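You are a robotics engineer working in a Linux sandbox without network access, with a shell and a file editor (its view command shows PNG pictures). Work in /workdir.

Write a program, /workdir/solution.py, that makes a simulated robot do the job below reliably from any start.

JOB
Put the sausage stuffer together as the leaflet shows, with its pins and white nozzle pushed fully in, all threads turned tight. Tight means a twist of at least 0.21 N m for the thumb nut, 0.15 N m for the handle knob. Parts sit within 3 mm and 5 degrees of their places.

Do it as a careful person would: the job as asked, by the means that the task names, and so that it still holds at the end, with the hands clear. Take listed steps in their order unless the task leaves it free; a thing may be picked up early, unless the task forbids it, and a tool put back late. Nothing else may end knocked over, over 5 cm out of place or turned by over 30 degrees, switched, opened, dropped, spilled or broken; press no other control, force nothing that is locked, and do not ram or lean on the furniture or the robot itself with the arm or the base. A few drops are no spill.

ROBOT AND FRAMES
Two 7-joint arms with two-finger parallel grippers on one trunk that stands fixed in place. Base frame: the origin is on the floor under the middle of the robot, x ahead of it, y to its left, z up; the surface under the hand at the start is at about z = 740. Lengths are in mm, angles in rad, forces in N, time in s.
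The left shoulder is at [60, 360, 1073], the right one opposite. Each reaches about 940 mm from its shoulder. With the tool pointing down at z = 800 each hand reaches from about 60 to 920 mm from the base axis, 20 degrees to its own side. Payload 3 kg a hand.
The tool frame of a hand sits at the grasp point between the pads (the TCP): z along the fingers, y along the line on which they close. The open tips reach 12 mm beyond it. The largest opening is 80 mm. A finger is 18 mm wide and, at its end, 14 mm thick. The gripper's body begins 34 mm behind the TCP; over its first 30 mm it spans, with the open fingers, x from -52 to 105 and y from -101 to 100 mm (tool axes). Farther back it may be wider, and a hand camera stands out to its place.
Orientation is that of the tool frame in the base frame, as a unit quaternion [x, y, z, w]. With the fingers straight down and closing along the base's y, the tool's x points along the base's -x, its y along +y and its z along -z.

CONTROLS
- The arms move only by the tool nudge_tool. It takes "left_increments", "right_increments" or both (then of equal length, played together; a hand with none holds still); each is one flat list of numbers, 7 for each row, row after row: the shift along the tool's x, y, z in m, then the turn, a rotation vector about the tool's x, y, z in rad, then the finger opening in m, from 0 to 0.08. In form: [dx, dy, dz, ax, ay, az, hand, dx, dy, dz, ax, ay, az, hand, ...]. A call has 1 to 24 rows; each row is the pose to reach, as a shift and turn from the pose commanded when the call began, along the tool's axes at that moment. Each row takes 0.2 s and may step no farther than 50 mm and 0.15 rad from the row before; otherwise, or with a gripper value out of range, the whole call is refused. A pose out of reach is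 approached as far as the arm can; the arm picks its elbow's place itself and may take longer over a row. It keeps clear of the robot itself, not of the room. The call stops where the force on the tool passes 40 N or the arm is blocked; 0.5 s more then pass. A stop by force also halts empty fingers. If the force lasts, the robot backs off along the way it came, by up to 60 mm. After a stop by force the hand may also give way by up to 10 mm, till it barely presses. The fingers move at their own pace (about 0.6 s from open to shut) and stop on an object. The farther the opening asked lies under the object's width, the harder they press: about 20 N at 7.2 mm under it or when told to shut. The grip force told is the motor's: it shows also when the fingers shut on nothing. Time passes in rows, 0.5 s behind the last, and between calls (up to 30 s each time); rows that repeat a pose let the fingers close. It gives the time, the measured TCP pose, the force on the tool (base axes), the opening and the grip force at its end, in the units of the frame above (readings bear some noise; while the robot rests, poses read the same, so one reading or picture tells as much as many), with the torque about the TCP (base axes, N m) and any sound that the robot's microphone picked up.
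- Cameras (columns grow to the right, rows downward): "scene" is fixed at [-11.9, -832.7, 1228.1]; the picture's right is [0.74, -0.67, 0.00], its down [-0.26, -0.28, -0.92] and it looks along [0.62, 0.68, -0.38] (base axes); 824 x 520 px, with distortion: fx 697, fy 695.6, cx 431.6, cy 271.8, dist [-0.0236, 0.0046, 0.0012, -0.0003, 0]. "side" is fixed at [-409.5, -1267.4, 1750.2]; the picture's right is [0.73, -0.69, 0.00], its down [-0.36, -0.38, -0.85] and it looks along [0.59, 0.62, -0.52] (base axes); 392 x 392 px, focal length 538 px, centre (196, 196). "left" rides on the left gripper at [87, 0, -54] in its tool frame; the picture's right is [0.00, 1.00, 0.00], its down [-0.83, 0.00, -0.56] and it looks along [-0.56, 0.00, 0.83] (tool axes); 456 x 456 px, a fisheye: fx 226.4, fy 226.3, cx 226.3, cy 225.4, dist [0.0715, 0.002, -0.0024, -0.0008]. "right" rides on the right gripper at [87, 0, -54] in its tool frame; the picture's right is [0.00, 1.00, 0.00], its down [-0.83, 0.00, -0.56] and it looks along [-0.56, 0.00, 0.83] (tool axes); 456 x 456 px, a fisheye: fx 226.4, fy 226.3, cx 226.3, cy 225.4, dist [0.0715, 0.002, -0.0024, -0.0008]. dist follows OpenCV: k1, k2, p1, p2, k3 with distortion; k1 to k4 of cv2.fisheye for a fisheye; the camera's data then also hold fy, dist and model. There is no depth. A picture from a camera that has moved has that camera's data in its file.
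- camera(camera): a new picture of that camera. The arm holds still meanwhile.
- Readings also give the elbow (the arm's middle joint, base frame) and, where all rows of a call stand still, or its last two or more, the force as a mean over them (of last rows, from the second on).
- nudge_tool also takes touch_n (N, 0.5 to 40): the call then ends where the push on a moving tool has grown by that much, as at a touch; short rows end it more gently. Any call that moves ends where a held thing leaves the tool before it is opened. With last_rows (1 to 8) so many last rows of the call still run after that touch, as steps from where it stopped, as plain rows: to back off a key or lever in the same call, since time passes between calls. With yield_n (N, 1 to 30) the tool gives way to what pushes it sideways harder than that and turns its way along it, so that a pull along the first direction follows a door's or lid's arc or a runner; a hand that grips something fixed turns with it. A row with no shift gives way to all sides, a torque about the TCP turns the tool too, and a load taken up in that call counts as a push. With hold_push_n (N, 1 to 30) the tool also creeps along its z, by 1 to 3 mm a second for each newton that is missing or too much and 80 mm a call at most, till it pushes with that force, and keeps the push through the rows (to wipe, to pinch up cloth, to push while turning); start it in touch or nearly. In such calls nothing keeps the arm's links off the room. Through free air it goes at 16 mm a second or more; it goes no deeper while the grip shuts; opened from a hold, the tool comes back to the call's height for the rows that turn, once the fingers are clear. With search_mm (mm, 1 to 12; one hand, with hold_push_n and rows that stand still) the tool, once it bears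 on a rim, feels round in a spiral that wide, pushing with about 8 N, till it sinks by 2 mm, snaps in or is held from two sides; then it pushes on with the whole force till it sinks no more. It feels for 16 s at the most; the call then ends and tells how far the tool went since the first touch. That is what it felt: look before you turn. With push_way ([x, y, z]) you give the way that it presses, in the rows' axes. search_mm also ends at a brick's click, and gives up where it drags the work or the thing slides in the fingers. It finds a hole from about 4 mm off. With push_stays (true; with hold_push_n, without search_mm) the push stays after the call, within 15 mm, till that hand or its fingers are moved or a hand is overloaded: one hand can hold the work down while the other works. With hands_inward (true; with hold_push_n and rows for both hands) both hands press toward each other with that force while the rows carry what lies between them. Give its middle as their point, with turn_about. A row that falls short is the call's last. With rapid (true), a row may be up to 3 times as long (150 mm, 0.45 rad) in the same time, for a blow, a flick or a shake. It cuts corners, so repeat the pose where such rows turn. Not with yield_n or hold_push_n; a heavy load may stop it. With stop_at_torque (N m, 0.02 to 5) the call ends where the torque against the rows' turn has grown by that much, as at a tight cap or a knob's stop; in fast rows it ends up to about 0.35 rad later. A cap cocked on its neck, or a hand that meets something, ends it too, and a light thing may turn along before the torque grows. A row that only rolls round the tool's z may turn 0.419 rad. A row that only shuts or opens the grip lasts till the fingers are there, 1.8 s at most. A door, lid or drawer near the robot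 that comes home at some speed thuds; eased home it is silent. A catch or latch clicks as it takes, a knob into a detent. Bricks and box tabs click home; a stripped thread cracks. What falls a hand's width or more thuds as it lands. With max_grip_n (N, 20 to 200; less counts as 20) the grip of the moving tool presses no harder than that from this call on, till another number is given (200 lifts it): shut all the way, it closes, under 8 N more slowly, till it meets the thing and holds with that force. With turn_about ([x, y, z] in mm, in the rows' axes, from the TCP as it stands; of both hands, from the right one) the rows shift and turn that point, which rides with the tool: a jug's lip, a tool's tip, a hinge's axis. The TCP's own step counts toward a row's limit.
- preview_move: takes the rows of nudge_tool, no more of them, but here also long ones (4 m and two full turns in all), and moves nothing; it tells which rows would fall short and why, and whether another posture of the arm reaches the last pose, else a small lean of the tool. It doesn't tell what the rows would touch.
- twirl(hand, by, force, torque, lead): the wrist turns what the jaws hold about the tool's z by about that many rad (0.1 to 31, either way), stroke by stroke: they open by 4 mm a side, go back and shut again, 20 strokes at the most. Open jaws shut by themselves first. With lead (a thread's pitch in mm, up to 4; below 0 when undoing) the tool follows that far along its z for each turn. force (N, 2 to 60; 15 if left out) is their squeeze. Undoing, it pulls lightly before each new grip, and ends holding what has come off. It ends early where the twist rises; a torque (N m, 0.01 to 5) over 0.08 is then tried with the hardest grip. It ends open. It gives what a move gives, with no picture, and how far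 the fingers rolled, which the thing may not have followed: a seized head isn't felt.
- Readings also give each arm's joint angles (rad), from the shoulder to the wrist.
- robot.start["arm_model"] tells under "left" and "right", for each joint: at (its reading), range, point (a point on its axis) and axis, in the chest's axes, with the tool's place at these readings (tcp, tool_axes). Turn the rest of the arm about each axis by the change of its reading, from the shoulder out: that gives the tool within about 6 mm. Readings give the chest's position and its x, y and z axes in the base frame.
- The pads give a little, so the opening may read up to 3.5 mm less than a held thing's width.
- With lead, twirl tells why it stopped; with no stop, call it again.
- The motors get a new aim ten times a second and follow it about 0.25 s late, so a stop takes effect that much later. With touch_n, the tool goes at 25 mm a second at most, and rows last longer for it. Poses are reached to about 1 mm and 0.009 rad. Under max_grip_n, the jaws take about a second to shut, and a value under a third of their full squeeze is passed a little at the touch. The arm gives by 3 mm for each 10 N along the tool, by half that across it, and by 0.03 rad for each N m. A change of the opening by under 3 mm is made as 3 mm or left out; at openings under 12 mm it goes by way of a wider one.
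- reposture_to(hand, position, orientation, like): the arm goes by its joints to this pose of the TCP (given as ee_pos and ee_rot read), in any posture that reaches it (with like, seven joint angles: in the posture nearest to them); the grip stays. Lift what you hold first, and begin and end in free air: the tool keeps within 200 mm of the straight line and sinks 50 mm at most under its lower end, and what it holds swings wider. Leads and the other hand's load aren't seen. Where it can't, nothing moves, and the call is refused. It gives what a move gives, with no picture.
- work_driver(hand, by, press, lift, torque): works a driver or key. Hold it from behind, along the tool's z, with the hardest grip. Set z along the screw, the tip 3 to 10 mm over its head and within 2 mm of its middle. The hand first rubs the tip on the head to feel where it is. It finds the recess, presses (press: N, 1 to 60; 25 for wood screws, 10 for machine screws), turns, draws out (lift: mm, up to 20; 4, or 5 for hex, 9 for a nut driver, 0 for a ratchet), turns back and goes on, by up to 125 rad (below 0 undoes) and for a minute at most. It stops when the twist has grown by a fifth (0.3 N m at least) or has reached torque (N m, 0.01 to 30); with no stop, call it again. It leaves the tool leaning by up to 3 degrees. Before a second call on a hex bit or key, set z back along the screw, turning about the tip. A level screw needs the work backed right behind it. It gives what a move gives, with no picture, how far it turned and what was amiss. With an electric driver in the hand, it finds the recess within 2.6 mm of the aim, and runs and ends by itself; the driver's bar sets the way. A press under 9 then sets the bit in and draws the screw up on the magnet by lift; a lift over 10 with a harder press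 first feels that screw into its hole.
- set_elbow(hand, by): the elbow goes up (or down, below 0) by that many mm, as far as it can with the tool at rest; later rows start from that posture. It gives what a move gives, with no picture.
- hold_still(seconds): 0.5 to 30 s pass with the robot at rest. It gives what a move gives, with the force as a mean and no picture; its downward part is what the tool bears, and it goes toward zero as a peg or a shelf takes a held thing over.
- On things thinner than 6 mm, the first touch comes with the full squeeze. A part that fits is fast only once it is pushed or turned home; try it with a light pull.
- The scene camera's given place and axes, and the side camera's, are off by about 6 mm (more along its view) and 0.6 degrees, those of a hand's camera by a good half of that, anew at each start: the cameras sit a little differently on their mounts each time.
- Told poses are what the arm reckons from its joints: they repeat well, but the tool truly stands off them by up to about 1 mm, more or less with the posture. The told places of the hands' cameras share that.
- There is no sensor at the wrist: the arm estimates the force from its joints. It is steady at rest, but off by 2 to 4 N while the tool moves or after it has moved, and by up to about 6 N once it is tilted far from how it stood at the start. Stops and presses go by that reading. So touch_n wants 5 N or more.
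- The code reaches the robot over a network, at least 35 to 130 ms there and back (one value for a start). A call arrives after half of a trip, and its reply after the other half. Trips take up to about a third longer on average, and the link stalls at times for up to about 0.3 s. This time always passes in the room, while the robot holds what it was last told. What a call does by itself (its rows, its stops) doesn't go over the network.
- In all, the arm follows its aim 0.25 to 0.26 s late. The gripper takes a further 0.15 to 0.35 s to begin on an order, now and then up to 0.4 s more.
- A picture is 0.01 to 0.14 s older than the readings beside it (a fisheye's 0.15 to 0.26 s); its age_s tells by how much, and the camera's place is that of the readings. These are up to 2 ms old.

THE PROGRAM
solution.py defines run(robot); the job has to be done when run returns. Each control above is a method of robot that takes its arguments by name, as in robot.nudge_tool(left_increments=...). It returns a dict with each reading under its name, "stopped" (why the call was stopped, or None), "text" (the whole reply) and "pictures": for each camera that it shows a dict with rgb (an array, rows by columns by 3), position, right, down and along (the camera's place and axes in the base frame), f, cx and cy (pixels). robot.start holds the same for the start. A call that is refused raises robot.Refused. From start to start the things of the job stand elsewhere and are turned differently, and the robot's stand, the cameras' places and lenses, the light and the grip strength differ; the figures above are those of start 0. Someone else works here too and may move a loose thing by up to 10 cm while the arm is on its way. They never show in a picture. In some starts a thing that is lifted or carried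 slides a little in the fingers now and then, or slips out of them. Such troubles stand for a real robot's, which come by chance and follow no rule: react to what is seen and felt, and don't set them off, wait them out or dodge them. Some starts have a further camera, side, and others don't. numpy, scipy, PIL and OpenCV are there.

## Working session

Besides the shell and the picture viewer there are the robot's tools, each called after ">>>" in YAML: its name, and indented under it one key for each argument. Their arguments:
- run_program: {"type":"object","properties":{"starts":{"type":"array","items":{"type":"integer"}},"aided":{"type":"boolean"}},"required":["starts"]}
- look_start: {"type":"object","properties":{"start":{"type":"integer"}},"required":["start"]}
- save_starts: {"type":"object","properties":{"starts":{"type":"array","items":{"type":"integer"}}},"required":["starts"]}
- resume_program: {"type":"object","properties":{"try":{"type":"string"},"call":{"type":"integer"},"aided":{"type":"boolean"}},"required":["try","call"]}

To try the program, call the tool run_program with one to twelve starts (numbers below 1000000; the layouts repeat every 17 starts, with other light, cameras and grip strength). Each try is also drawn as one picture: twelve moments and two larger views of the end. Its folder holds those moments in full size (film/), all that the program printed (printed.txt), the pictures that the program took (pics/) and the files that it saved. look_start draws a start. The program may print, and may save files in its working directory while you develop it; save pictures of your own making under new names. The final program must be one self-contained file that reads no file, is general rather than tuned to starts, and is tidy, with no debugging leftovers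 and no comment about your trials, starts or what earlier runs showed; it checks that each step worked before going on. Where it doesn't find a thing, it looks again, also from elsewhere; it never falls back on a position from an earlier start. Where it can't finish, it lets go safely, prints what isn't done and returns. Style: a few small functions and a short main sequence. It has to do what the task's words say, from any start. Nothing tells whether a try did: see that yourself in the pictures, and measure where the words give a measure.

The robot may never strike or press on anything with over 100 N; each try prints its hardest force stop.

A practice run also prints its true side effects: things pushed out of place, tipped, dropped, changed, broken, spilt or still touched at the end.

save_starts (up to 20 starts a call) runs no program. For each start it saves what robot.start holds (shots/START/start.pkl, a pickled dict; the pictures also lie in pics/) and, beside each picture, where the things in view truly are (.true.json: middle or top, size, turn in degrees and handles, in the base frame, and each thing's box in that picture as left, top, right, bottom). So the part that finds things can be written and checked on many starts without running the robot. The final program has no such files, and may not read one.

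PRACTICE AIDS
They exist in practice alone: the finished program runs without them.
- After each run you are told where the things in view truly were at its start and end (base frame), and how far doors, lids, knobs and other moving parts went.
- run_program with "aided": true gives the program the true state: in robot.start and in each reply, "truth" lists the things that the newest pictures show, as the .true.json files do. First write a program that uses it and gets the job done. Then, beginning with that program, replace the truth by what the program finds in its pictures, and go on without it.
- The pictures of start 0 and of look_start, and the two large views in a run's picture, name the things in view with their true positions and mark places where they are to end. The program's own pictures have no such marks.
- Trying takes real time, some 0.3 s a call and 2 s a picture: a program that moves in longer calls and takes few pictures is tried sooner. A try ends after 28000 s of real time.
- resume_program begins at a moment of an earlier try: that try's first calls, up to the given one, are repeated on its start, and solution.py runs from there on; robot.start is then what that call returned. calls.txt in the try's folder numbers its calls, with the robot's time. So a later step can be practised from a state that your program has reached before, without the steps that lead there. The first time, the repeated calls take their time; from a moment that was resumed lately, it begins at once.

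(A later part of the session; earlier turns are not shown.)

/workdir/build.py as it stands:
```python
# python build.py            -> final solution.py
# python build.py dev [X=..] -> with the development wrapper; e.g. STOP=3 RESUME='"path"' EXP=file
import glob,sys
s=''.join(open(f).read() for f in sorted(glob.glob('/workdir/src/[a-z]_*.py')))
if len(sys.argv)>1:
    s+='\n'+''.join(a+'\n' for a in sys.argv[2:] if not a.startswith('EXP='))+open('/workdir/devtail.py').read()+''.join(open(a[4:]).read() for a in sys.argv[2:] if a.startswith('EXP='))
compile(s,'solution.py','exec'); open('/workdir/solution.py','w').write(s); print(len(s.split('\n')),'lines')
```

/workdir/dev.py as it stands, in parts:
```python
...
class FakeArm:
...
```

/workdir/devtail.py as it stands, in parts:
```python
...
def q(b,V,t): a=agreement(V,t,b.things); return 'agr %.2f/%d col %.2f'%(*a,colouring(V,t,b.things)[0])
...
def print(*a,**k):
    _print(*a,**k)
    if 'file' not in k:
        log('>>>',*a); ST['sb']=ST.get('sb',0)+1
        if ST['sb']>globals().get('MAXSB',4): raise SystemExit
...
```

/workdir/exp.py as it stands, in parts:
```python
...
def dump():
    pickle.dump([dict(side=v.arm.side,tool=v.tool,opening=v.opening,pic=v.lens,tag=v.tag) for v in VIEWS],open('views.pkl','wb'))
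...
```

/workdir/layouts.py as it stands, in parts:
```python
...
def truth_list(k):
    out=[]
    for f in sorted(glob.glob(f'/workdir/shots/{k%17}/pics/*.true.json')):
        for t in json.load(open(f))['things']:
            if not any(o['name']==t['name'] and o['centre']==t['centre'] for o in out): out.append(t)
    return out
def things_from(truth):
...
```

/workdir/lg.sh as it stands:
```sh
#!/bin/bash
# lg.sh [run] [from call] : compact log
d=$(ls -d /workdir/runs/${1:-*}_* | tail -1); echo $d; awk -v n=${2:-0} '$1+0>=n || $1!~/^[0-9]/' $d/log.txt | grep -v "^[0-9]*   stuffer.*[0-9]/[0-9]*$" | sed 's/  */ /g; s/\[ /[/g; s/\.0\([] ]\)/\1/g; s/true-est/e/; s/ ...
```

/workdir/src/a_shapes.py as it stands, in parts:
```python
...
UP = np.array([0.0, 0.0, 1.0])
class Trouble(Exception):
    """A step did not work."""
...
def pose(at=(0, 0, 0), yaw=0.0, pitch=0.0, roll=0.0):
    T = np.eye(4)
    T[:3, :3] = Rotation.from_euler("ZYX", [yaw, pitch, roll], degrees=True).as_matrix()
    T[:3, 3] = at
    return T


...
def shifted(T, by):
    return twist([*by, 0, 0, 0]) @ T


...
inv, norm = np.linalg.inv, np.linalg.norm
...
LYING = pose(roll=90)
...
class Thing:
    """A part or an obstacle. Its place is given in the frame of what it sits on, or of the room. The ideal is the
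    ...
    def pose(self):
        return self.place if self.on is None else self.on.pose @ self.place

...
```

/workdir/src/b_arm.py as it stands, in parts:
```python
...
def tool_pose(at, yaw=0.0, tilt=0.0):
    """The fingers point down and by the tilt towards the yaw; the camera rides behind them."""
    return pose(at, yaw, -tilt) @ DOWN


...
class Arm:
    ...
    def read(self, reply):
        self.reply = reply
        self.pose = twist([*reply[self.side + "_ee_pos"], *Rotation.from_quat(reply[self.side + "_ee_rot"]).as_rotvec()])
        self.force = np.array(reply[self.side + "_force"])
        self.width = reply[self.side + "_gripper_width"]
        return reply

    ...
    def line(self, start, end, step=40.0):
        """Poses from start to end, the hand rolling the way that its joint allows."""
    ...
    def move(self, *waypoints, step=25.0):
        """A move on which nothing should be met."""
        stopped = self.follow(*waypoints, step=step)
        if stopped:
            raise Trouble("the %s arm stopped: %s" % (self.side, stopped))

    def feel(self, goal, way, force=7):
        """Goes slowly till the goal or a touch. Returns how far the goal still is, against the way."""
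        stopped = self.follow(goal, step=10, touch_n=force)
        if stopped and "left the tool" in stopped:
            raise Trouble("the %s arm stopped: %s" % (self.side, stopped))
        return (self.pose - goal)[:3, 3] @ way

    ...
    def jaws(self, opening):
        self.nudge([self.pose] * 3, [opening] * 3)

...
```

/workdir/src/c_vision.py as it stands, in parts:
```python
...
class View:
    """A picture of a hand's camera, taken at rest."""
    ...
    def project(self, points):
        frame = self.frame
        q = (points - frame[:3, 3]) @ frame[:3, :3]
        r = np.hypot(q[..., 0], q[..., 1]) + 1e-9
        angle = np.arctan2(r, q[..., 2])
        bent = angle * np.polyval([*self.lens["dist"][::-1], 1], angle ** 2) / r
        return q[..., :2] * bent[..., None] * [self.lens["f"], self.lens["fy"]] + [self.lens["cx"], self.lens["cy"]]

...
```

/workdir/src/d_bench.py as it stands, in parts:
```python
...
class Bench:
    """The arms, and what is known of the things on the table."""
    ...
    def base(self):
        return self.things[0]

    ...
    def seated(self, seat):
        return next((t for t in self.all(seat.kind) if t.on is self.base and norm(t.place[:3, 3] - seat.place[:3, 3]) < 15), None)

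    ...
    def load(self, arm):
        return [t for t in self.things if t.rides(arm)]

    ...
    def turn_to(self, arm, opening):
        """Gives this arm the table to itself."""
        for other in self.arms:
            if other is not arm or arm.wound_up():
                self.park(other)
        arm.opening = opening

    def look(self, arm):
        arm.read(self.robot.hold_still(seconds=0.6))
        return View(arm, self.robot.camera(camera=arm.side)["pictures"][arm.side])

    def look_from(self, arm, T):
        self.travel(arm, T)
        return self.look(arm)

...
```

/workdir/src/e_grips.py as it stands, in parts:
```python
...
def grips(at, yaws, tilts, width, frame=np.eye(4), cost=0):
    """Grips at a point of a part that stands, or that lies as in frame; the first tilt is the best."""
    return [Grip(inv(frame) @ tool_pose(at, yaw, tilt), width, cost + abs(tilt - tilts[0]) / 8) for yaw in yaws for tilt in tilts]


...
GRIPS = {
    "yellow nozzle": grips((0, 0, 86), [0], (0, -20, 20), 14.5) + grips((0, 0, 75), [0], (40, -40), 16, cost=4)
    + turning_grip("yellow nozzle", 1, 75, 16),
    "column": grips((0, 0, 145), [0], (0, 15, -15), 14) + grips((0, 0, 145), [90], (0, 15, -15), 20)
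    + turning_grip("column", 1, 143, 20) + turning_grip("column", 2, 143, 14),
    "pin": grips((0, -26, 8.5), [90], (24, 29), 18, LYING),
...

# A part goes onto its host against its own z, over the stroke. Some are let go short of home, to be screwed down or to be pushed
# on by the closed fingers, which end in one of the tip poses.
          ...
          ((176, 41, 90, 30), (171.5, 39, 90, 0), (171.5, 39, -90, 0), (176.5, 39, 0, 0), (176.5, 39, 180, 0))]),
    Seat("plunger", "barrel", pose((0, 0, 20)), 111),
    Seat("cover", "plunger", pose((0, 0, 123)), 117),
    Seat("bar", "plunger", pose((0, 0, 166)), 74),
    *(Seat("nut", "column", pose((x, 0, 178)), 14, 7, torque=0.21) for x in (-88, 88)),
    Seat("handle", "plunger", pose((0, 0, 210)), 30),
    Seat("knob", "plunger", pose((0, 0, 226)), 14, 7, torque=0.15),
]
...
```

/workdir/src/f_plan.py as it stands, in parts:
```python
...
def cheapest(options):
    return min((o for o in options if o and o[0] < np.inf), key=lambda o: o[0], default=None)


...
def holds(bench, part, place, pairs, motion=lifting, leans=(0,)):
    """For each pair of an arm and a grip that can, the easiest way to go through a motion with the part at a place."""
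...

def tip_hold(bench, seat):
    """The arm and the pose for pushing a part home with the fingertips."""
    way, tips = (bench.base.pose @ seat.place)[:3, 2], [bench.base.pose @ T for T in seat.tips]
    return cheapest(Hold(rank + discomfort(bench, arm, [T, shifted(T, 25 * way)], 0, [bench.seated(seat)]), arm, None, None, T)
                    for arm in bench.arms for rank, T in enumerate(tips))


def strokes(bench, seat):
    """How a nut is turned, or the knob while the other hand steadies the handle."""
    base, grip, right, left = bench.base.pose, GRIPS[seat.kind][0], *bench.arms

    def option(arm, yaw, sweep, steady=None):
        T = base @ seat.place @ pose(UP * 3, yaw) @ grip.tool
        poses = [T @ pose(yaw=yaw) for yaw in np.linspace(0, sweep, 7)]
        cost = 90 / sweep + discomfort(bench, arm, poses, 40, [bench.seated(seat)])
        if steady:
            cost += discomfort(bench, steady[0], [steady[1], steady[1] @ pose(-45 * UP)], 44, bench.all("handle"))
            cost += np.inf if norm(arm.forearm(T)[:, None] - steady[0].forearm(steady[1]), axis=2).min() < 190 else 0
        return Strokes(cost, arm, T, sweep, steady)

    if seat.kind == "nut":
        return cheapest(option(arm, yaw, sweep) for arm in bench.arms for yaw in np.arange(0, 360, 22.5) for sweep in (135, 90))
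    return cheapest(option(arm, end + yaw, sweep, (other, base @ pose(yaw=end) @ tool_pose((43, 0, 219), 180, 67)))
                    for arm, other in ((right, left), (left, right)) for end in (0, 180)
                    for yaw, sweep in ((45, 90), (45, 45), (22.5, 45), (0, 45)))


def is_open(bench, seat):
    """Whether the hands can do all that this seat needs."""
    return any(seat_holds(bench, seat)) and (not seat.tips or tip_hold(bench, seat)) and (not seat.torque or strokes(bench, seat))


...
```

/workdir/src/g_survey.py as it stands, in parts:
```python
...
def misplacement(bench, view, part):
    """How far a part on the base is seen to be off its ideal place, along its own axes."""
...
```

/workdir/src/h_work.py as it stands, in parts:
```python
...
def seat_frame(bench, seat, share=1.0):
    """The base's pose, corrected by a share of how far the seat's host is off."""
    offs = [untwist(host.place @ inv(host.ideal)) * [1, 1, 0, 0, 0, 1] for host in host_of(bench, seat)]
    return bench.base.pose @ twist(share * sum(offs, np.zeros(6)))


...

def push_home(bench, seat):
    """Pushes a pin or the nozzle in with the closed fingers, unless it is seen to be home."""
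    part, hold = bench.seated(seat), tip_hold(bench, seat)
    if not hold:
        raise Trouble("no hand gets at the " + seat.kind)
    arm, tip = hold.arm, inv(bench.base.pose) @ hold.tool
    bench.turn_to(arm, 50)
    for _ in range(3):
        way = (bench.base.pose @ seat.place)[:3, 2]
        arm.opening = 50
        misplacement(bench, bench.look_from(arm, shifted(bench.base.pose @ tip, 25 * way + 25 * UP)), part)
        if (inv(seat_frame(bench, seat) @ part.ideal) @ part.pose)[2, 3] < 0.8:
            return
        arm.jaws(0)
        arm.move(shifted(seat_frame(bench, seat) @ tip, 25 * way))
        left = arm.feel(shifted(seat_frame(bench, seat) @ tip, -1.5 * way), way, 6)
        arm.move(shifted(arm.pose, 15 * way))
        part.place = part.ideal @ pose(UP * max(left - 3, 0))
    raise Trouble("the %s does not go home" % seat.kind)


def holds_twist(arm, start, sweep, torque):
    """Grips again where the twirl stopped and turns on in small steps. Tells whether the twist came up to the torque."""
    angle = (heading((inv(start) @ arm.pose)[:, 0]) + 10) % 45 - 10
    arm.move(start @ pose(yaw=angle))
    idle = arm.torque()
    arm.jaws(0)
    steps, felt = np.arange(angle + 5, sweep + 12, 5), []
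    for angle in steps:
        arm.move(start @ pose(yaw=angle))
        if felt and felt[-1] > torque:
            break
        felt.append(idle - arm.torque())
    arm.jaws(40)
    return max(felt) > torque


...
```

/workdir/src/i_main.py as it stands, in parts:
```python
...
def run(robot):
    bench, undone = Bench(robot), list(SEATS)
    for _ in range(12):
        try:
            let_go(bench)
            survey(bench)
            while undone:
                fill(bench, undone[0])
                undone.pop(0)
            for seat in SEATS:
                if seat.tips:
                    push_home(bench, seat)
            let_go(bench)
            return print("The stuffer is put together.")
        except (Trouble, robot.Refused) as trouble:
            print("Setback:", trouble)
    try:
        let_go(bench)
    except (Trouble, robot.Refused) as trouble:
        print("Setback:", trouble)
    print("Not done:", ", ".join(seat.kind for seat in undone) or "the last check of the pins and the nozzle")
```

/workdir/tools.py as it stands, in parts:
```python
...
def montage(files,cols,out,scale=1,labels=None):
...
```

```bash
cd /workdir; ./lg.sh 042 150 200 | tail -70; ls runs/042_start16 | head -100; cat layouts.py tools.py
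```

```text
/workdir/runs/042_start16
153 held [-0.1 0.2 -0.6 -0 -0 -0] 0.45/116 col 0.55 e [-1 0 -0] t24
156 held [-0.4 0.2 0 -0 0 -0] 0.46/115 col 0.70 e [-1 0 0] t0
159 held [-0.7 0.5 0.2 -0 0 -0] 0.51/109 col 0.69 e [-2 1 -1] t0
163 feel left 0.3 free F [0.3 -1.8 0.5]
167 stuffer [0 0 -0 -0] 0.71/1069 pin [-0.2 -1.1 2.7 0.1 -0.2 -0.6] 0.70/105 col 0.55
167 TRUE pin [-87.8 -15.5 40] y0 t2 z30.0;
173 stuffer [-1.5 -1.5 0.4 0.1] 0.74/1430 pin [-0.5 -1.1 3.4 -0.1 0.2 -1.3] 0.68/130 col 0.55
173 TRUE pin [-87.8 -15.5 40] y0 t2 z30.0;
176 feel left 2.8 touch F [-1.4 1.8 0.5]
180 stuffer [-0.1 -0 -0 0] 0.74/1417 pin [0 -1.1 0.3 0.7 -0.4 0.2] 0.51/111 col 0.57
180 TRUE pin [-87.9 -11.5 40] y0 t2 z31.0;
180 STEP 4 pin
180 PLAN pin to [498 -225] right from [660 -225] grip 4 cost 7 t 278/94
185 locate pin [-0.6 0 1.7 -0] 0.69/92 col 0.76 e [1 1 0] t0
188 locate pin [-0.6 0 -1.9 0] 0.69/144 col 0.82 e [-1 1 0] t0
190 feel left -0.6 free F [-1 0.2 1.3]
192 take True width 17.5
195 held [-0.1 0.3 -0 0 0 -0] 0.45/177 col 0.38 e [-1 1 0] t0
197 feel left 1.7 touch F [-1.1 0.3 1]
199 PLAN pin SEAT left from [498 -225] grip 0 cost 3 t 313/122
205 locate pin [0.5 -0 0.7 0] 0.70/115 col 0.62 e [-1 1 -0] t0
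208 locate pin [-0.2 -0 -1.7 -0] 0.74/128 col 0.59 e [-2 2 -0] t0
210 feel left -0.3 free F [1.5 0.5 -0.1]
212 take True width 17.5
215 held [-0.7 -0.4 -0.3 0 -0 0] 0.58/172 col 0.78 e [-2 0 0] t24
218 held [-0.2 0.2 -0.6 -0 -0 0] 0.68/119 col 0.58 e [-3 0 -0] t0
221 held [-0.1 -0 -0.6 -0 -0 0] 0.67/113 col 0.58 e [-2 -0 -1] t0
225 feel left 0.2 free F [-1.8 -1.5 0.6]
229 stuffer [0.2 0.2 -0.1 0] 0.71/1505 pin [-1 -1.4 4.3 0.2 0.2 -0.9] 0.73/129 col 0.31
229 TRUE pin [-87.9 -11.5 40] y0 t2 z31.0; pin [87.2 -16.5 39] y0 t2 z30.0;
234 stuffer [1 1.2 -1 -0.2] 0.67/1407 pin [-0.5 -1.6 5.2 -0.2 -0.1 -0.7] 0.69/106 col 0.60
234 TRUE pin [-87.9 -11.5 40] y0 t2 z31.0; pin [87.2 -16.5 39] y0 t2 z30.0;
237 feel left 3 touch F [-1.1 -0.4 -0.3]
241 stuffer [0.1 -0.1 -0.1 0] 0.65/1376 pin [0.3 -0.9 0.3 0.2 -0.1 -1] 0.55/108 col 0.55
241 TRUE pin [-87.9 -11.5 40] y0 t2 z31.0; pin [88.1 -10.5 40] y0 t9 z29.0;
241 STEP 5 barrel
241 PLAN barrel SEAT right from [747 -387] grip 0 cost 0 t 376/170
244 locate barrel [-0.6 -0.1 0 4.3] 0.70/338 col 0.51 e [1 1 -0] t0
247 locate barrel [-0.9 0.2 0 1.6] 0.58/524 col 0.46 e [0 1 -0] t0
249 feel left 0 free F [0 -1.7 1.1]
251 take True width 3.8
252 !! nudge_tool right joints allow a turn about the tool's z of: [2.443, -3.491] | heard: thud | stopped in row 6 (right hand): the held thing left the tool; the commanded pose is now the measured o
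252 >>> Setback: the right arm stopped: stopped in row 6 (right hand): the held thing left the tool; the commanded pose is now the measured one
282 search barrel False [0 0 0 0 0 0] 0.00/0 col 0.15
282 search nut True [414.3 -91.1 740 0 0 -0] 0.46/168 col 0.51
308 search barrel False [0 0 0 0 0 0] 0.00/0 col 0.12
334 search barrel False [0 0 0 0 0 0] 0.00/0 col 0.15
334 SURVEY done t 504/270 [3.9 1.7 0.9 -0.2 -0.2 0.5] [7.7 1 6.1 -0.2 0.4 0.2]
334 >>> Setback: cannot find the barrel
360 search barrel False [0 0 0 0 0 0] 0.00/0 col 0.14
386 search barrel False [0 0 0 0 0 0] 0.00/0 col 0.12
387 unwind left
413 search barrel False [0 0 0 0 0 0] 0.00/0 col 0.15
413 SURVEY done t 625/361 [3.9 1.7 0.9 -0.2 -0.2 0.5] [7.7 1 6.1 -0.2 0.4 0.2]
413 >>> Setback: cannot find the barrel
413 EXIT
413 END t 625/361
calls.txt
film
film.png
h134.pkl
h153.pkl
h156.pkl
h159.pkl
h195.pkl
h215.pkl
h218.pkl
h221.pkl
l124.pkl
l127.pkl
l142.pkl
l145.pkl
l185.pkl
l188.pkl
l205.pkl
l208.pkl
l244.pkl
l247.pkl
log.txt
m167.pkl
m173.pkl
m180.pkl
m229.pkl
m234.pkl
m241.pkl
o0124_locpin.jpg
o0127_locpin.jpg
o0134_heldpin.jpg
o0142_locpin.jpg
o0145_locpin.jpg
o0153_heldpin.jpg
o0153_stuffer.jpg
o0156_heldpin.jpg
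o0156_stuffer.jpg
o0159_heldpin.jpg
o0159_stuffer.jpg
o0167_stuffer.jpg
o0173_stuffer.jpg
o0180_stuffer.jpg
o0185_locpin.jpg
o0188_locpin.jpg
o0195_heldpin.jpg
o0205_locpin.jpg
o0208_locpin.jpg
o0215_heldpin.jpg
o0215_stuffer.jpg
o0218_heldpin.jpg
o0218_stuffer.jpg
o0221_heldpin.jpg
o0221_stuffer.jpg
o0229_stuffer.jpg
o0234_stuffer.jpg
o0241_stuffer.jpg
o0244_locbarrel.jpg
o0247_locbarrel.jpg
pics
printed.txt
s119.pkl
s180.pkl
s241.pkl
s334.pkl
s413.pkl
solution.py
views334.pkl
views413.pkl
import json,glob
NAMES={'stuffer base':'base','column':'column','lock pin':'pin','stuffer barrel':'barrel','wide nozzle':'white nozzle','narrow nozzle':'yellow nozzle','plunger':'plunger','barrel cover':'cover','cross bar':'bar','plunger handle':'handle','thumb nut':'nut','handle knob':'knob','parts holder':'holder'}
def truth_list(k):
    out=[]
    for f in sorted(glob.glob(f'/workdir/shots/{k%17}/pics/*.true.json')):
        for t in json.load(open(f))['things']:
            if not any(o['name']==t['name'] and o['centre']==t['centre'] for o in out): out.append(t)
    return out
def things_from(truth):
    T=[]
    for t in truth:
        kind=NAMES.get(t['name'],'leaflet' if 'leaf' in t['name'] or 'instr' in t['name'] else None)
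        if kind is None: print('unknown',t); continue
        P=pose((*t['centre'][:2],t['foot_top_z'][0]),t['yaw'])
        if kind=='base': P=P@pose((0,4,0))
        if kind=='barrel': P=P@pose((0,14.5,0))
        if kind=='pin': P=P@pose((0,0,8))@LYING
        if kind in('column','white nozzle','yellow nozzle'): continue
        T.append(Thing(kind,P))
        if kind=='holder':
            h=T[-1]
            T+=[Thing(k,p,h) for k,p in HOLDER_LOAD]
    return T
import cv2, numpy as np, json, pickle, glob
def crop(src,box,scale,out):
    im=cv2.imread(src)
    x0,y0,x1,y1=box
    c=cv2.resize(im[y0:y1,x0:x1],None,fx=scale,fy=scale,interpolation=cv2.INTER_CUBIC)
    cv2.imwrite(out,c)
def montage(files,cols,out,scale=1,labels=None):
    ims=[cv2.imread(f) if isinstance(f,str) else f for f in files]
    ims=[cv2.resize(i,None,fx=scale,fy=scale,interpolation=cv2.INTER_CUBIC if scale>1 else cv2.INTER_AREA) for i in ims]
    h=max(i.shape[0] for i in ims); w=max(i.shape[1] for i in ims)
    rows=(len(ims)+cols-1)//cols
    M=np.zeros((rows*h,cols*w,3),np.uint8)
    for k,i in enumerate(ims):
        M[k//cols*h:k//cols*h+i.shape[0],k%cols*w:k%cols*w+i.shape[1]]=i
        if labels: cv2.putText(M,str(labels[k]),(k%cols*w+3,k//cols*h+14),0,0.45,(0,255,255),1)
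    cv2.imwrite(out,M)
```

View /workdir/runs/042_start16/film.png

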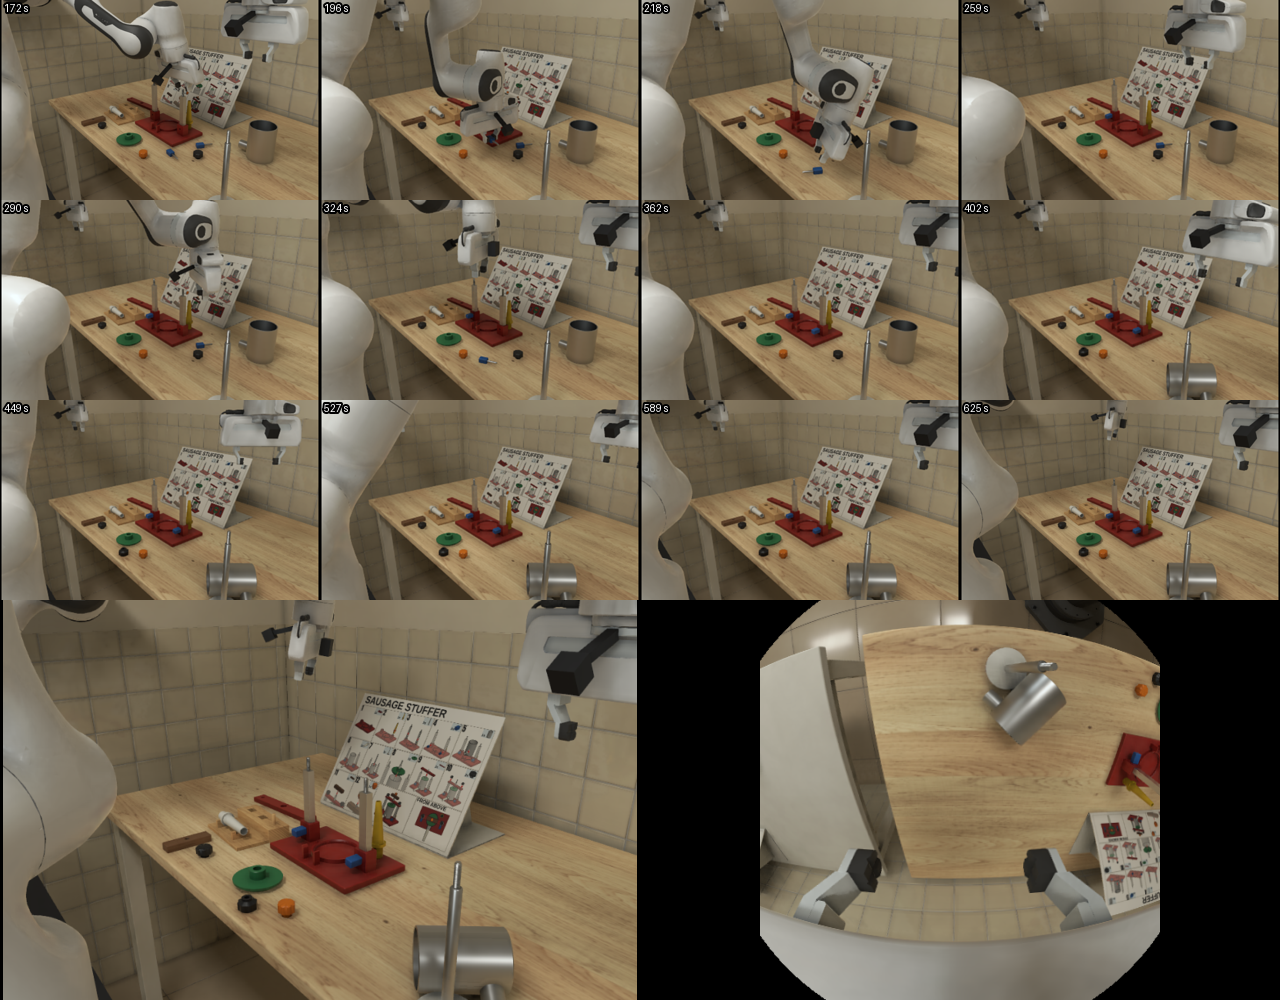

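```bash
cd /workdir; python - <<'E'
import re
def sub(f,a,b,n=1):
    s=open(f).read(); assert s.count(a)>=1,(f,a); open(f,'w').write(s.replace(a,b) if n==0 else s.replace(a,b,n))
f='src/e_grips.py'
s=open(f).read()
i=s.index('# A part goes onto its host'); j=s.index('    Seat("plunger"')
s=s[:i]+'''# Grips for pushing a part home that is already in its hole.
PUSH_GRIPS = {"pin": grips((0, -29, 4), [90], (33, 28), 18, LYING), "white nozzle": GRIPS["white nozzle"]}

# A part goes onto its host against its own z, over the stroke. Some are let go short of home, to be pushed or screwed on.
Seat = collections.namedtuple("Seat", "kind host place stroke short torque", defaults=(0, 0))
SEATS = [
    Seat("yellow nozzle", None, pose((67.4, 50, 16)), 29),
    *(Seat("column", None, pose((x, 0, 16)), 40) for x in (-88, 88)),
    *(Seat("pin", None, pose((x, -10.2, 40.5)) @ LYING, 32, 7) for x in (-88, 88)),
    Seat("barrel", None, pose((0, -0.5, 16)), 20),
    Seat("white nozzle", "barrel", pose((0, -47.5, 40.5)) @ LYING, 25, 1.5),
'''+s[j:]
s=s.replace('14, 7, torque=0.21','14, 7, 0.21').replace('14, 7, torque=0.15','14, 7, 0.15')
open(f,'w').write(s)
f='src/f_plan.py'
s=open(f).read()
i=s.index('def tip_hold'); j=s.index('def strokes')
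s=s[:i]+'''def push_hold(bench, seat):
    place = bench.base.pose @ seat.place
    found = holds(bench, bench.seated(seat) or Thing(seat.kind, place), place, itertools.product(bench.arms, PUSH_GRIPS[seat.kind]))
    return cheapest(hold._replace(cost=hold.cost + hold.grip.cost) for hold in found)


'''+s[j:]
s=s.replace('(not seat.tips or tip_hold(bench, seat))','(seat.kind != "pin" or push_hold(bench, seat))')
open(f,'w').write(s)
f='src/h_work.py'
s=open(f).read()
i=s.index('def push_home'); j=s.index('def holds_twist')
s=s[:i]+'''def push_home(bench, seat):
    """Grips a pin or the nozzle again and pushes it in, till it is seen to be home."""
    part, hold = bench.seated(seat), push_hold(bench, seat)
    if not hold:
        raise Trouble("no hand gets at the " + seat.kind)
    arm, planned = hold.arm, inv(bench.base.pose) @ hold.tool
    bench.turn_to(arm, hold.grip.opening)
    for _ in range(3):
        way = (bench.base.pose @ seat.place)[:3, 2]
        misplacement(bench, bench.look_from(arm, shifted(bench.base.pose @ planned, 10 * way + 40 * UP)), part)
        left, goal = (inv(seat_frame(bench, seat) @ part.ideal) @ part.pose)[2, 3], seat_frame(bench, seat) @ planned
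        if left < 0.9:
            return
        arm.move(shifted(goal, left * way + 25 * UP))
        if arm.feel(shifted(goal, left * way), UP, 8) > 3:
            raise Trouble("the fingers came down on something at the " + part.kind)
        arm.jaws(0)
        part.place = part.ideal @ pose(UP * max(arm.feel(shifted(goal, -3 * way), way) - 3, 0))
        arm.jaws(hold.grip.opening)
        arm.move(shifted(arm.pose, 25 * UP))
    raise Trouble("the %s does not go home" % seat.kind)


'''+s[j:]
open(f,'w').write(s)
sub('src/i_main.py','if seat.tips:','if seat.kind in PUSH_GRIPS:')
E
grep -n tips src/*; python build.py dev MAXSB=1; cat > ed.py <<'E'
def sub(f,a,b,n=1):
    f=f if '/' in f or '.' in f else __import__('glob').glob(f'/workdir/src/{f}_*.py')[0]
    s=open(f).read(); assert s.count(a)>=1,('NOT FOUND',f,a); assert n==0 or s.count(a)==1,('MANY',f,a); open(f,'w').write(s.replace(a,b))
def between(f,a,b,new):
    f=f if '/' in f or '.' in f else __import__('glob').glob(f'/workdir/src/{f}_*.py')[0]
    s=open(f).read(); i=s.index(a); j=s.index(b,i+1) if b else len(s); open(f,'w').write(s[:i]+new+s[j:])
E
```

```text
1602 lines
```

>>> run_program:
  starts: [0]
  aided: true

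```text
start 0: the program ran to its end; ended at 7 s after 4 calls; force stops 0; side effects: none; picture: runs/043_start0/film.png
truly, at the start (base frame, mm): stuffer base middle [636.0, -150.0, 768.0], turned -90.0 degrees; column middle [728.0, 148.0, 834.0], turned -109.0 degrees; lock pin middle [516.0, -224.0, 748.0], turned -177.0 degrees; column middle [710.0, 96.0, 834.0], turned -109.0 degrees; lock pin middle [435.0, -8.0, 748.0], turned 150.0 degrees; stuffer barrel middle [634.0, -367.0, 797.0], turned 118.0 degrees; wide nozzle middle [646.0, 126.0, 770.0], turned -91.0 degrees; plunger middle [551.0, -572.0, 850.0], turned -177.0 degrees; barrel cover middle [476.0, -403.0, 754.0], turned -132.0 degrees; cross bar middle [583.0, 258.0, 746.0], turned 7.0 degrees; plunger handle middle [465.0, 115.0, 748.0], turned 150.0 degrees; narrow nozzle middle [692.0, 46.0, 827.0], turned -109.0 degrees; thumb nut middle [497.0, -21.0, 751.0], turned -103.0 degrees; thumb nut middle [759.0, -83.0, 751.0], turned -55.0 degrees; handle knob middle [473.0, -93.0, 752.0], turned 7.0 degrees; parts holder middle [676.0, 113.0, 767.0], turned -109.0 degrees
truly, at the end (base frame, mm): stuffer base middle [636.0, -150.0, 768.0], turned -90.0 degrees; column middle [728.0, 148.0, 834.0], turned -109.0 degrees; lock pin middle [516.0, -224.0, 748.0], turned -177.0 degrees; column middle [710.0, 96.0, 834.0], turned -109.0 degrees; lock pin middle [435.0, -8.0, 748.0], turned 150.0 degrees; stuffer barrel middle [634.0, -367.0, 797.0], turned 118.0 degrees; wide nozzle middle [646.0, 126.0, 770.0], turned -91.0 degrees; plunger middle [551.0, -572.0, 850.0], turned -177.0 degrees; barrel cover middle [476.0, -403.0, 754.0], turned -132.0 degrees; cross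 bar middle [583.0, 258.0, 746.0], turned 7.0 degrees; plunger handle middle [465.0, 115.0, 748.0], turned 150.0 degrees; narrow nozzle middle [692.0, 46.0, 827.0], turned -109.0 degrees; thumb nut middle [497.0, -21.0, 751.0], turned -103.0 degrees; thumb nut middle [759.0, -83.0, 751.0], turned -55.0 degrees; handle knob middle [473.0, -93.0, 752.0], turned 7.0 degrees
Setback: the left arm stopped: stopped in row 6 (left hand): the arm was blocked; the commanded pose is now the measured one
Setback: the left arm stopped: stopped in row 2 (left hand): the arm was blocked; the commanded pose is now the measured one
```

```bash
cd /workdir; ./lg.sh 043 0 400; cat runs/043_start0/calls.txt | cut -c1-300
```

```text
/workdir/runs/043_start0
3 !! nudge_tool left joints allow a turn about the tool's z of: [3.316, -2.269] | the left wrist leant on something, up to 36 N | stops so far: 1 | stopped in row 6 (left hand): the arm was blocked; the commanded pose is now the measured one
3 >>> Setback: the left arm stopped: stopped in row 6 (left hand): the arm was blocked; the commanded pose is now the measured one
4 !! nudge_tool left joints allow a turn about the tool's z of: [3.316, -2.269] | the left wrist leant on something, up to 30 N | stops so far: 2 | stopped in row 2 (left hand): the arm was blocked; the commanded pose is now the measured one
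4 >>> Setback: the left arm stopped: stopped in row 2 (left hand): the arm was blocked; the commanded pose is now the measured one
4 EXIT
4 END t 7/4
1 1.0 s nudge_tool
2 4.2 s nudge_tool
3 5.9 s nudge_tool
4 6.8 s nudge_tool
```

View /workdir/runs/043_start0/film.png

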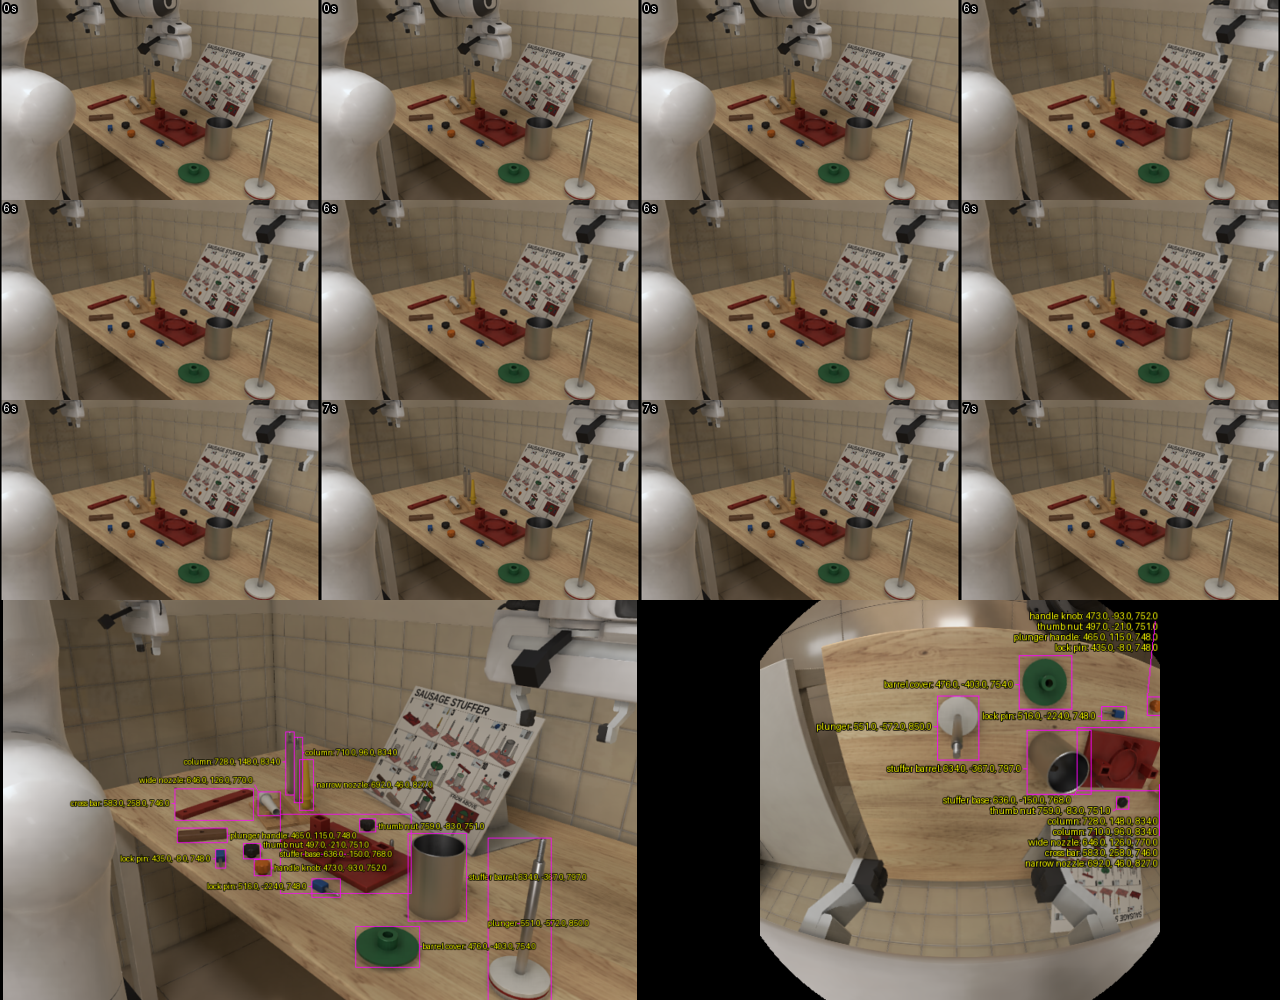

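```bash
cd /workdir; ls runs/043_start0/film runs/043_start0/pics; python - <<'E'
from tools import *
fs=[f for k in range(17) for f in glob.glob(f'shots/{k}/pics/*side.png')]
print(fs)
montage(fs[:8],4,'v/a.jpg',1,[f.split('/')[1] for f in fs[:8]])
E
```

```text
runs/043_start0/film:
00_0s.png
01_0s.png
02_0s.png
03_6s.png
04_6s.png
05_6s.png
06_6s.png
07_6s.png
08_6s.png
09_7s.png
10_7s.png
11_7s.png

runs/043_start0/pics:
000_left.json
000_left.png
000_right.json
000_right.png
000_scene.json
000_scene.png
000_side.json
000_side.png
['shots/0/pics/000_side.png', 'shots/1/pics/000_side.png', 'shots/2/pics/000_side.png', 'shots/3/pics/000_side.png', 'shots/4/pics/000_side.png', 'shots/5/pics/000_side.png', 'shots/6/pics/000_side.png', 'shots/7/pics/000_side.png', 'shots/8/pics/000_side.png', 'shots/9/pics/000_side.png', 'shots/10/pics/000_side.png', 'shots/11/pics/000_side.png', 'shots/12/pics/000_side.png', 'shots/13/pics/000_side.png', 'shots/14/pics/000_side.png', 'shots/15/pics/000_side.png', 'shots/16/pics/000_side.png']
```

View /workdir/v/a.jpg

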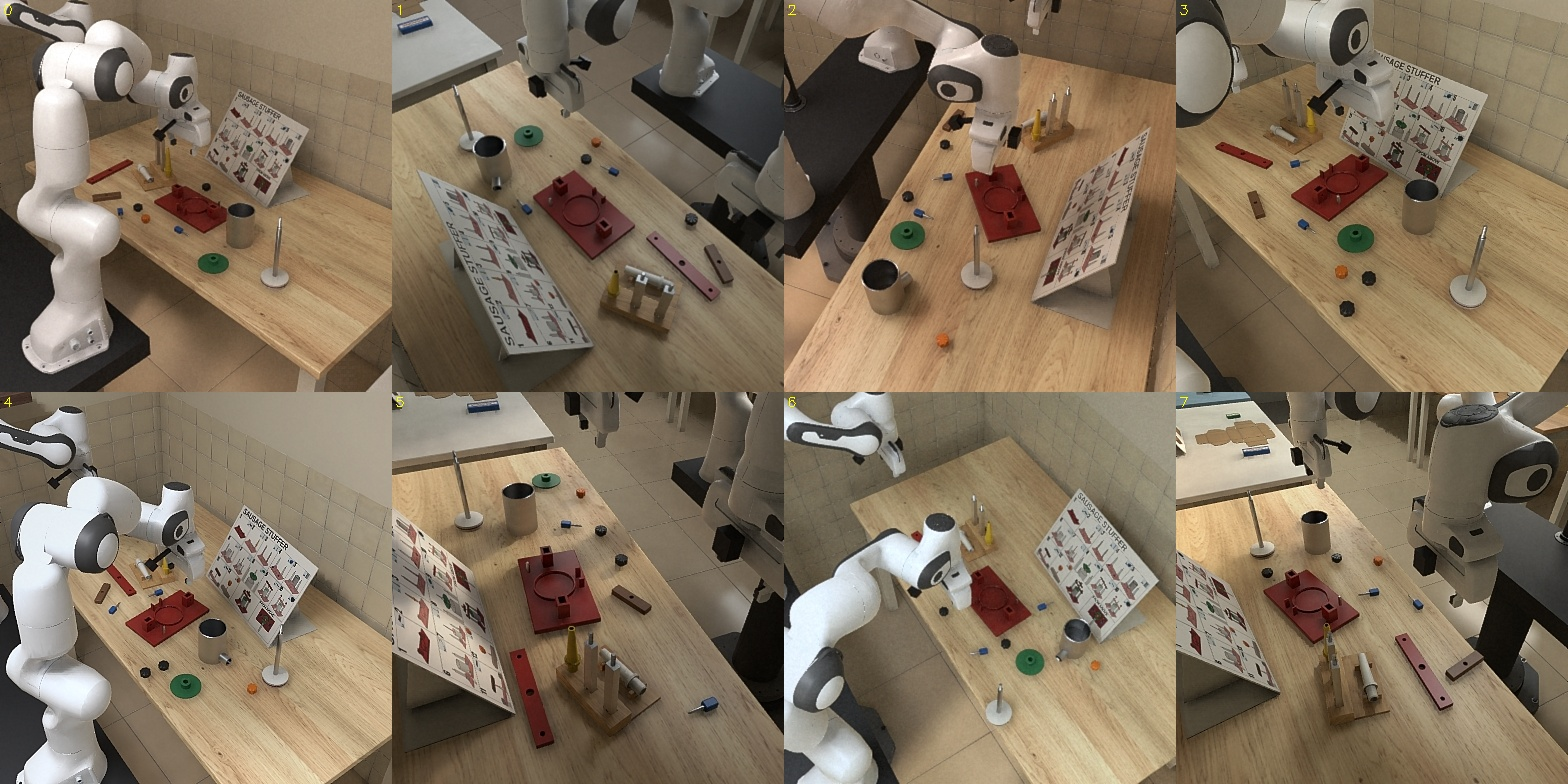

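```bash
cd /workdir; cat > v/e1.py <<'E'

def experiment(R):
    b=Bench(R); r,l=b.arms
    for a,poses in ((l,[((520,250,1100),90,75),((560,200,1150),30,80)]),(r,[((520,-330,1150),-90,75)])):
        for k,(p,yaw,tilt) in enumerate(poses):
            if a is l and k==0: r.move(tool_pose((520,-450,1100)),step=40)
            a.move(tool_pose(p,yaw,tilt),step=40); v=b.look(a); cv2.imwrite(f'w_{a.side}{k}.png',v.rgb[::-1,::-1,::-1].astype(np.uint8))
            pickle.dump(dict(side=v.arm.side,tool=v.tool,opening=v.opening,pic=v.lens),open(f'w_{a.side}{k}.pkl','wb'))
E
python build.py dev EXP=v/e1.py
```

```text
1609 lines
```

>>> run_program:
  starts: [0]

```text
start 0: the program ran to its end; ended at 20 s after 10 calls; force stops 0; side effects: none; picture: runs/044_start0/film.png
truly, at the start (base frame, mm): stuffer base middle [636.0, -150.0, 768.0], turned -90.0 degrees; column middle [728.0, 148.0, 834.0], turned -109.0 degrees; lock pin middle [516.0, -224.0, 748.0], turned -177.0 degrees; column middle [710.0, 96.0, 834.0], turned -109.0 degrees; lock pin middle [435.0, -8.0, 748.0], turned 150.0 degrees; stuffer barrel middle [634.0, -367.0, 797.0], turned 118.0 degrees; wide nozzle middle [646.0, 126.0, 770.0], turned -91.0 degrees; plunger middle [551.0, -572.0, 850.0], turned -177.0 degrees; barrel cover middle [476.0, -403.0, 754.0], turned -132.0 degrees; cross bar middle [583.0, 258.0, 746.0], turned 7.0 degrees; plunger handle middle [465.0, 115.0, 748.0], turned 150.0 degrees; narrow nozzle middle [692.0, 46.0, 827.0], turned -109.0 degrees; thumb nut middle [497.0, -21.0, 751.0], turned -103.0 degrees; thumb nut middle [759.0, -83.0, 751.0], turned -55.0 degrees; handle knob middle [473.0, -93.0, 752.0], turned 7.0 degrees; parts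 holder middle [676.0, 113.0, 767.0], turned -109.0 degrees
truly, at the end (base frame, mm): stuffer base middle [636.0, -150.0, 768.0], turned -90.0 degrees; column middle [728.0, 148.0, 834.0], turned -109.0 degrees; lock pin middle [516.0, -224.0, 748.0], turned -177.0 degrees; column middle [710.0, 96.0, 834.0], turned -109.0 degrees; lock pin middle [435.0, -8.0, 748.0], turned 150.0 degrees; stuffer barrel middle [634.0, -367.0, 797.0], turned 118.0 degrees; wide nozzle middle [646.0, 126.0, 770.0], turned -91.0 degrees; plunger middle [551.0, -572.0, 850.0], turned -177.0 degrees; barrel cover middle [476.0, -403.0, 754.0], turned -132.0 degrees; cross bar middle [583.0, 258.0, 746.0], turned 7.0 degrees; plunger handle middle [465.0, 115.0, 748.0], turned 150.0 degrees; narrow nozzle middle [692.0, 46.0, 827.0], turned -109.0 degrees; thumb nut middle [497.0, -21.0, 751.0], turned -103.0 degrees; thumb nut middle [759.0, -83.0, 751.0], turned -55.0 degrees; handle knob middle [473.0, -93.0, 752.0], turned 7.0 degrees; parts holder middle [676.0, 113.0, 767.0], turned -109.0 degrees
```

```bash
cd /workdir; ./lg.sh 044; python - <<'E'
from tools import *
fs=sorted(glob.glob('runs/044*/w_*.png')); montage(fs,3,'v/a.jpg',1.1)
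E
```

```text
/workdir/runs/044_start0
10 END t 20/13
```

View /workdir/v/a.jpg

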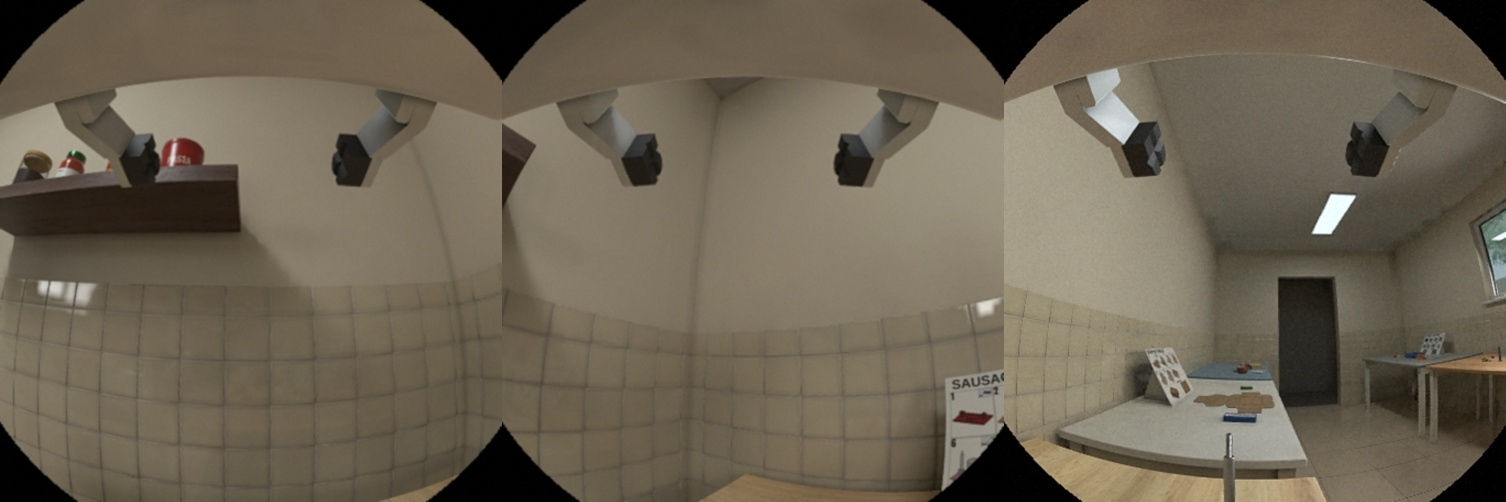

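```bash
cd /workdir; cat > v/q.py <<'E'
exec(open('/workdir/dev.py').read())
from scipy.optimize import least_squares
V=[]
for k in (0,1):
    d=pickle.load(open(f'runs/044_start0/w_left{k}.pkl','rb')); a=FakeArm('left'); a.pose=d['tool']; a.width=80; V.append(View(a,d['pic']))
f=lambda x,y:np.array([455-x/1.1,455-y/1.1])
def tri(p,q): 
    r=least_squares(lambda P:np.r_[V[0].project(P)-p,V[1].project(P)-q],[500,700,1300]); return r.x,r.fun
print(tri(f(238,166),f(535-502,146)))
def ony(p,y):
    r=least_squares(lambda P:V[0].project(np.array([P[0],y,P[1]]))-p,[500,1300]); return r.x
def onz(p,z):
    r=least_squares(lambda P:V[0].project(np.array([P[0],P[1],z]))-p,[500,700]); return r.x
P=tri(f(238,166),f(535-502,146))[0]
lo=ony(f(238,179),P[1]); print('front bottom',lo, 'wall', onz(f(241,231),lo[1]), 'far left',onz(f(0,203),lo[1]))
for k in range(17):
    T=things_from(truth_list(k)); L=[t for t in T if t.kind=='leaflet']
    print(k,[ (t.kind,t.pose[:2,3].round()) for t in T if t.pose[1,3]>280], L and L[0].pose[:2,3])
E
python v/q.py
```

```text
(array([ 495.29,  558.14, 1339.88]), array([-0.18,  0.08,  0.17,  0.02]))
front bottom [ 495.67 1308.47] wall [492.86 795.03] far left [-143.22  576.  ]
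0 [] []
1 [] []
2 [] [ 892. -233.]
3 [('bar', array([560., 303.])), ('column', array([767., 331.])), ('white nozzle', array([696., 336.]))] []
4 [] [ 857. -119.]
5 [('pin', array([589., 370.])), ('column', array([752., 325.])), ('white nozzle', array([683., 313.]))] []
6 [] []
7 [] []
8 [] []
9 [] []
10 [('handle', array([503., 306.])), ('column', array([752., 318.])), ('white nozzle', array([682., 312.]))] []
11 [] []
12 [] []
13 [] []
14 [] []
15 [('white nozzle', array([701., 291.]))] []
16 [] []
```

```bash
cd /workdir; cat > v/q.py <<'E'
import json,numpy as np,cv2
from tools import montage
ims=[]
for k in range(17):
  for cam in ['left']:
    c=json.load(open(f'shots/{k}/pics/000_{cam}.json')); im=cv2.imread(f'shots/{k}/pics/000_{cam}.png')
    X,Y=np.meshgrid(np.arange(1300,200,-4.),np.arange(900,100,-4.),indexing='ij')
    P=np.dstack([X,Y,0*X+740]); q=(P-c['position'])@np.array([c[a] for a in('right','down','along')]).T
    r=np.hypot(q[...,0],q[...,1]); an=np.arctan2(r,q[...,2]); b=an*np.polyval([*c['dist'][::-1],1],an**2)/r
    px=q[...,:2]*b[...,None]*c['f']+[c['cx'],c['cy']]
    o=cv2.remap(im,px.astype(np.float32),None,cv2.INTER_LINEAR)
    for y in (500,600,700,800): cv2.line(o,((900-y)//4,0),((900-y)//4,300),(0,255,255) if y==600 else (255,255,0),1)
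    for x in (300,400,500): cv2.line(o,(0,(1300-x)//4),(200,(1300-x)//4),(255,255,0),1)
    ims.append(o)
montage(ims,9,'v/a.jpg',1,list(range(17)))
E
python v/q.py
```

```text
(no output)
```

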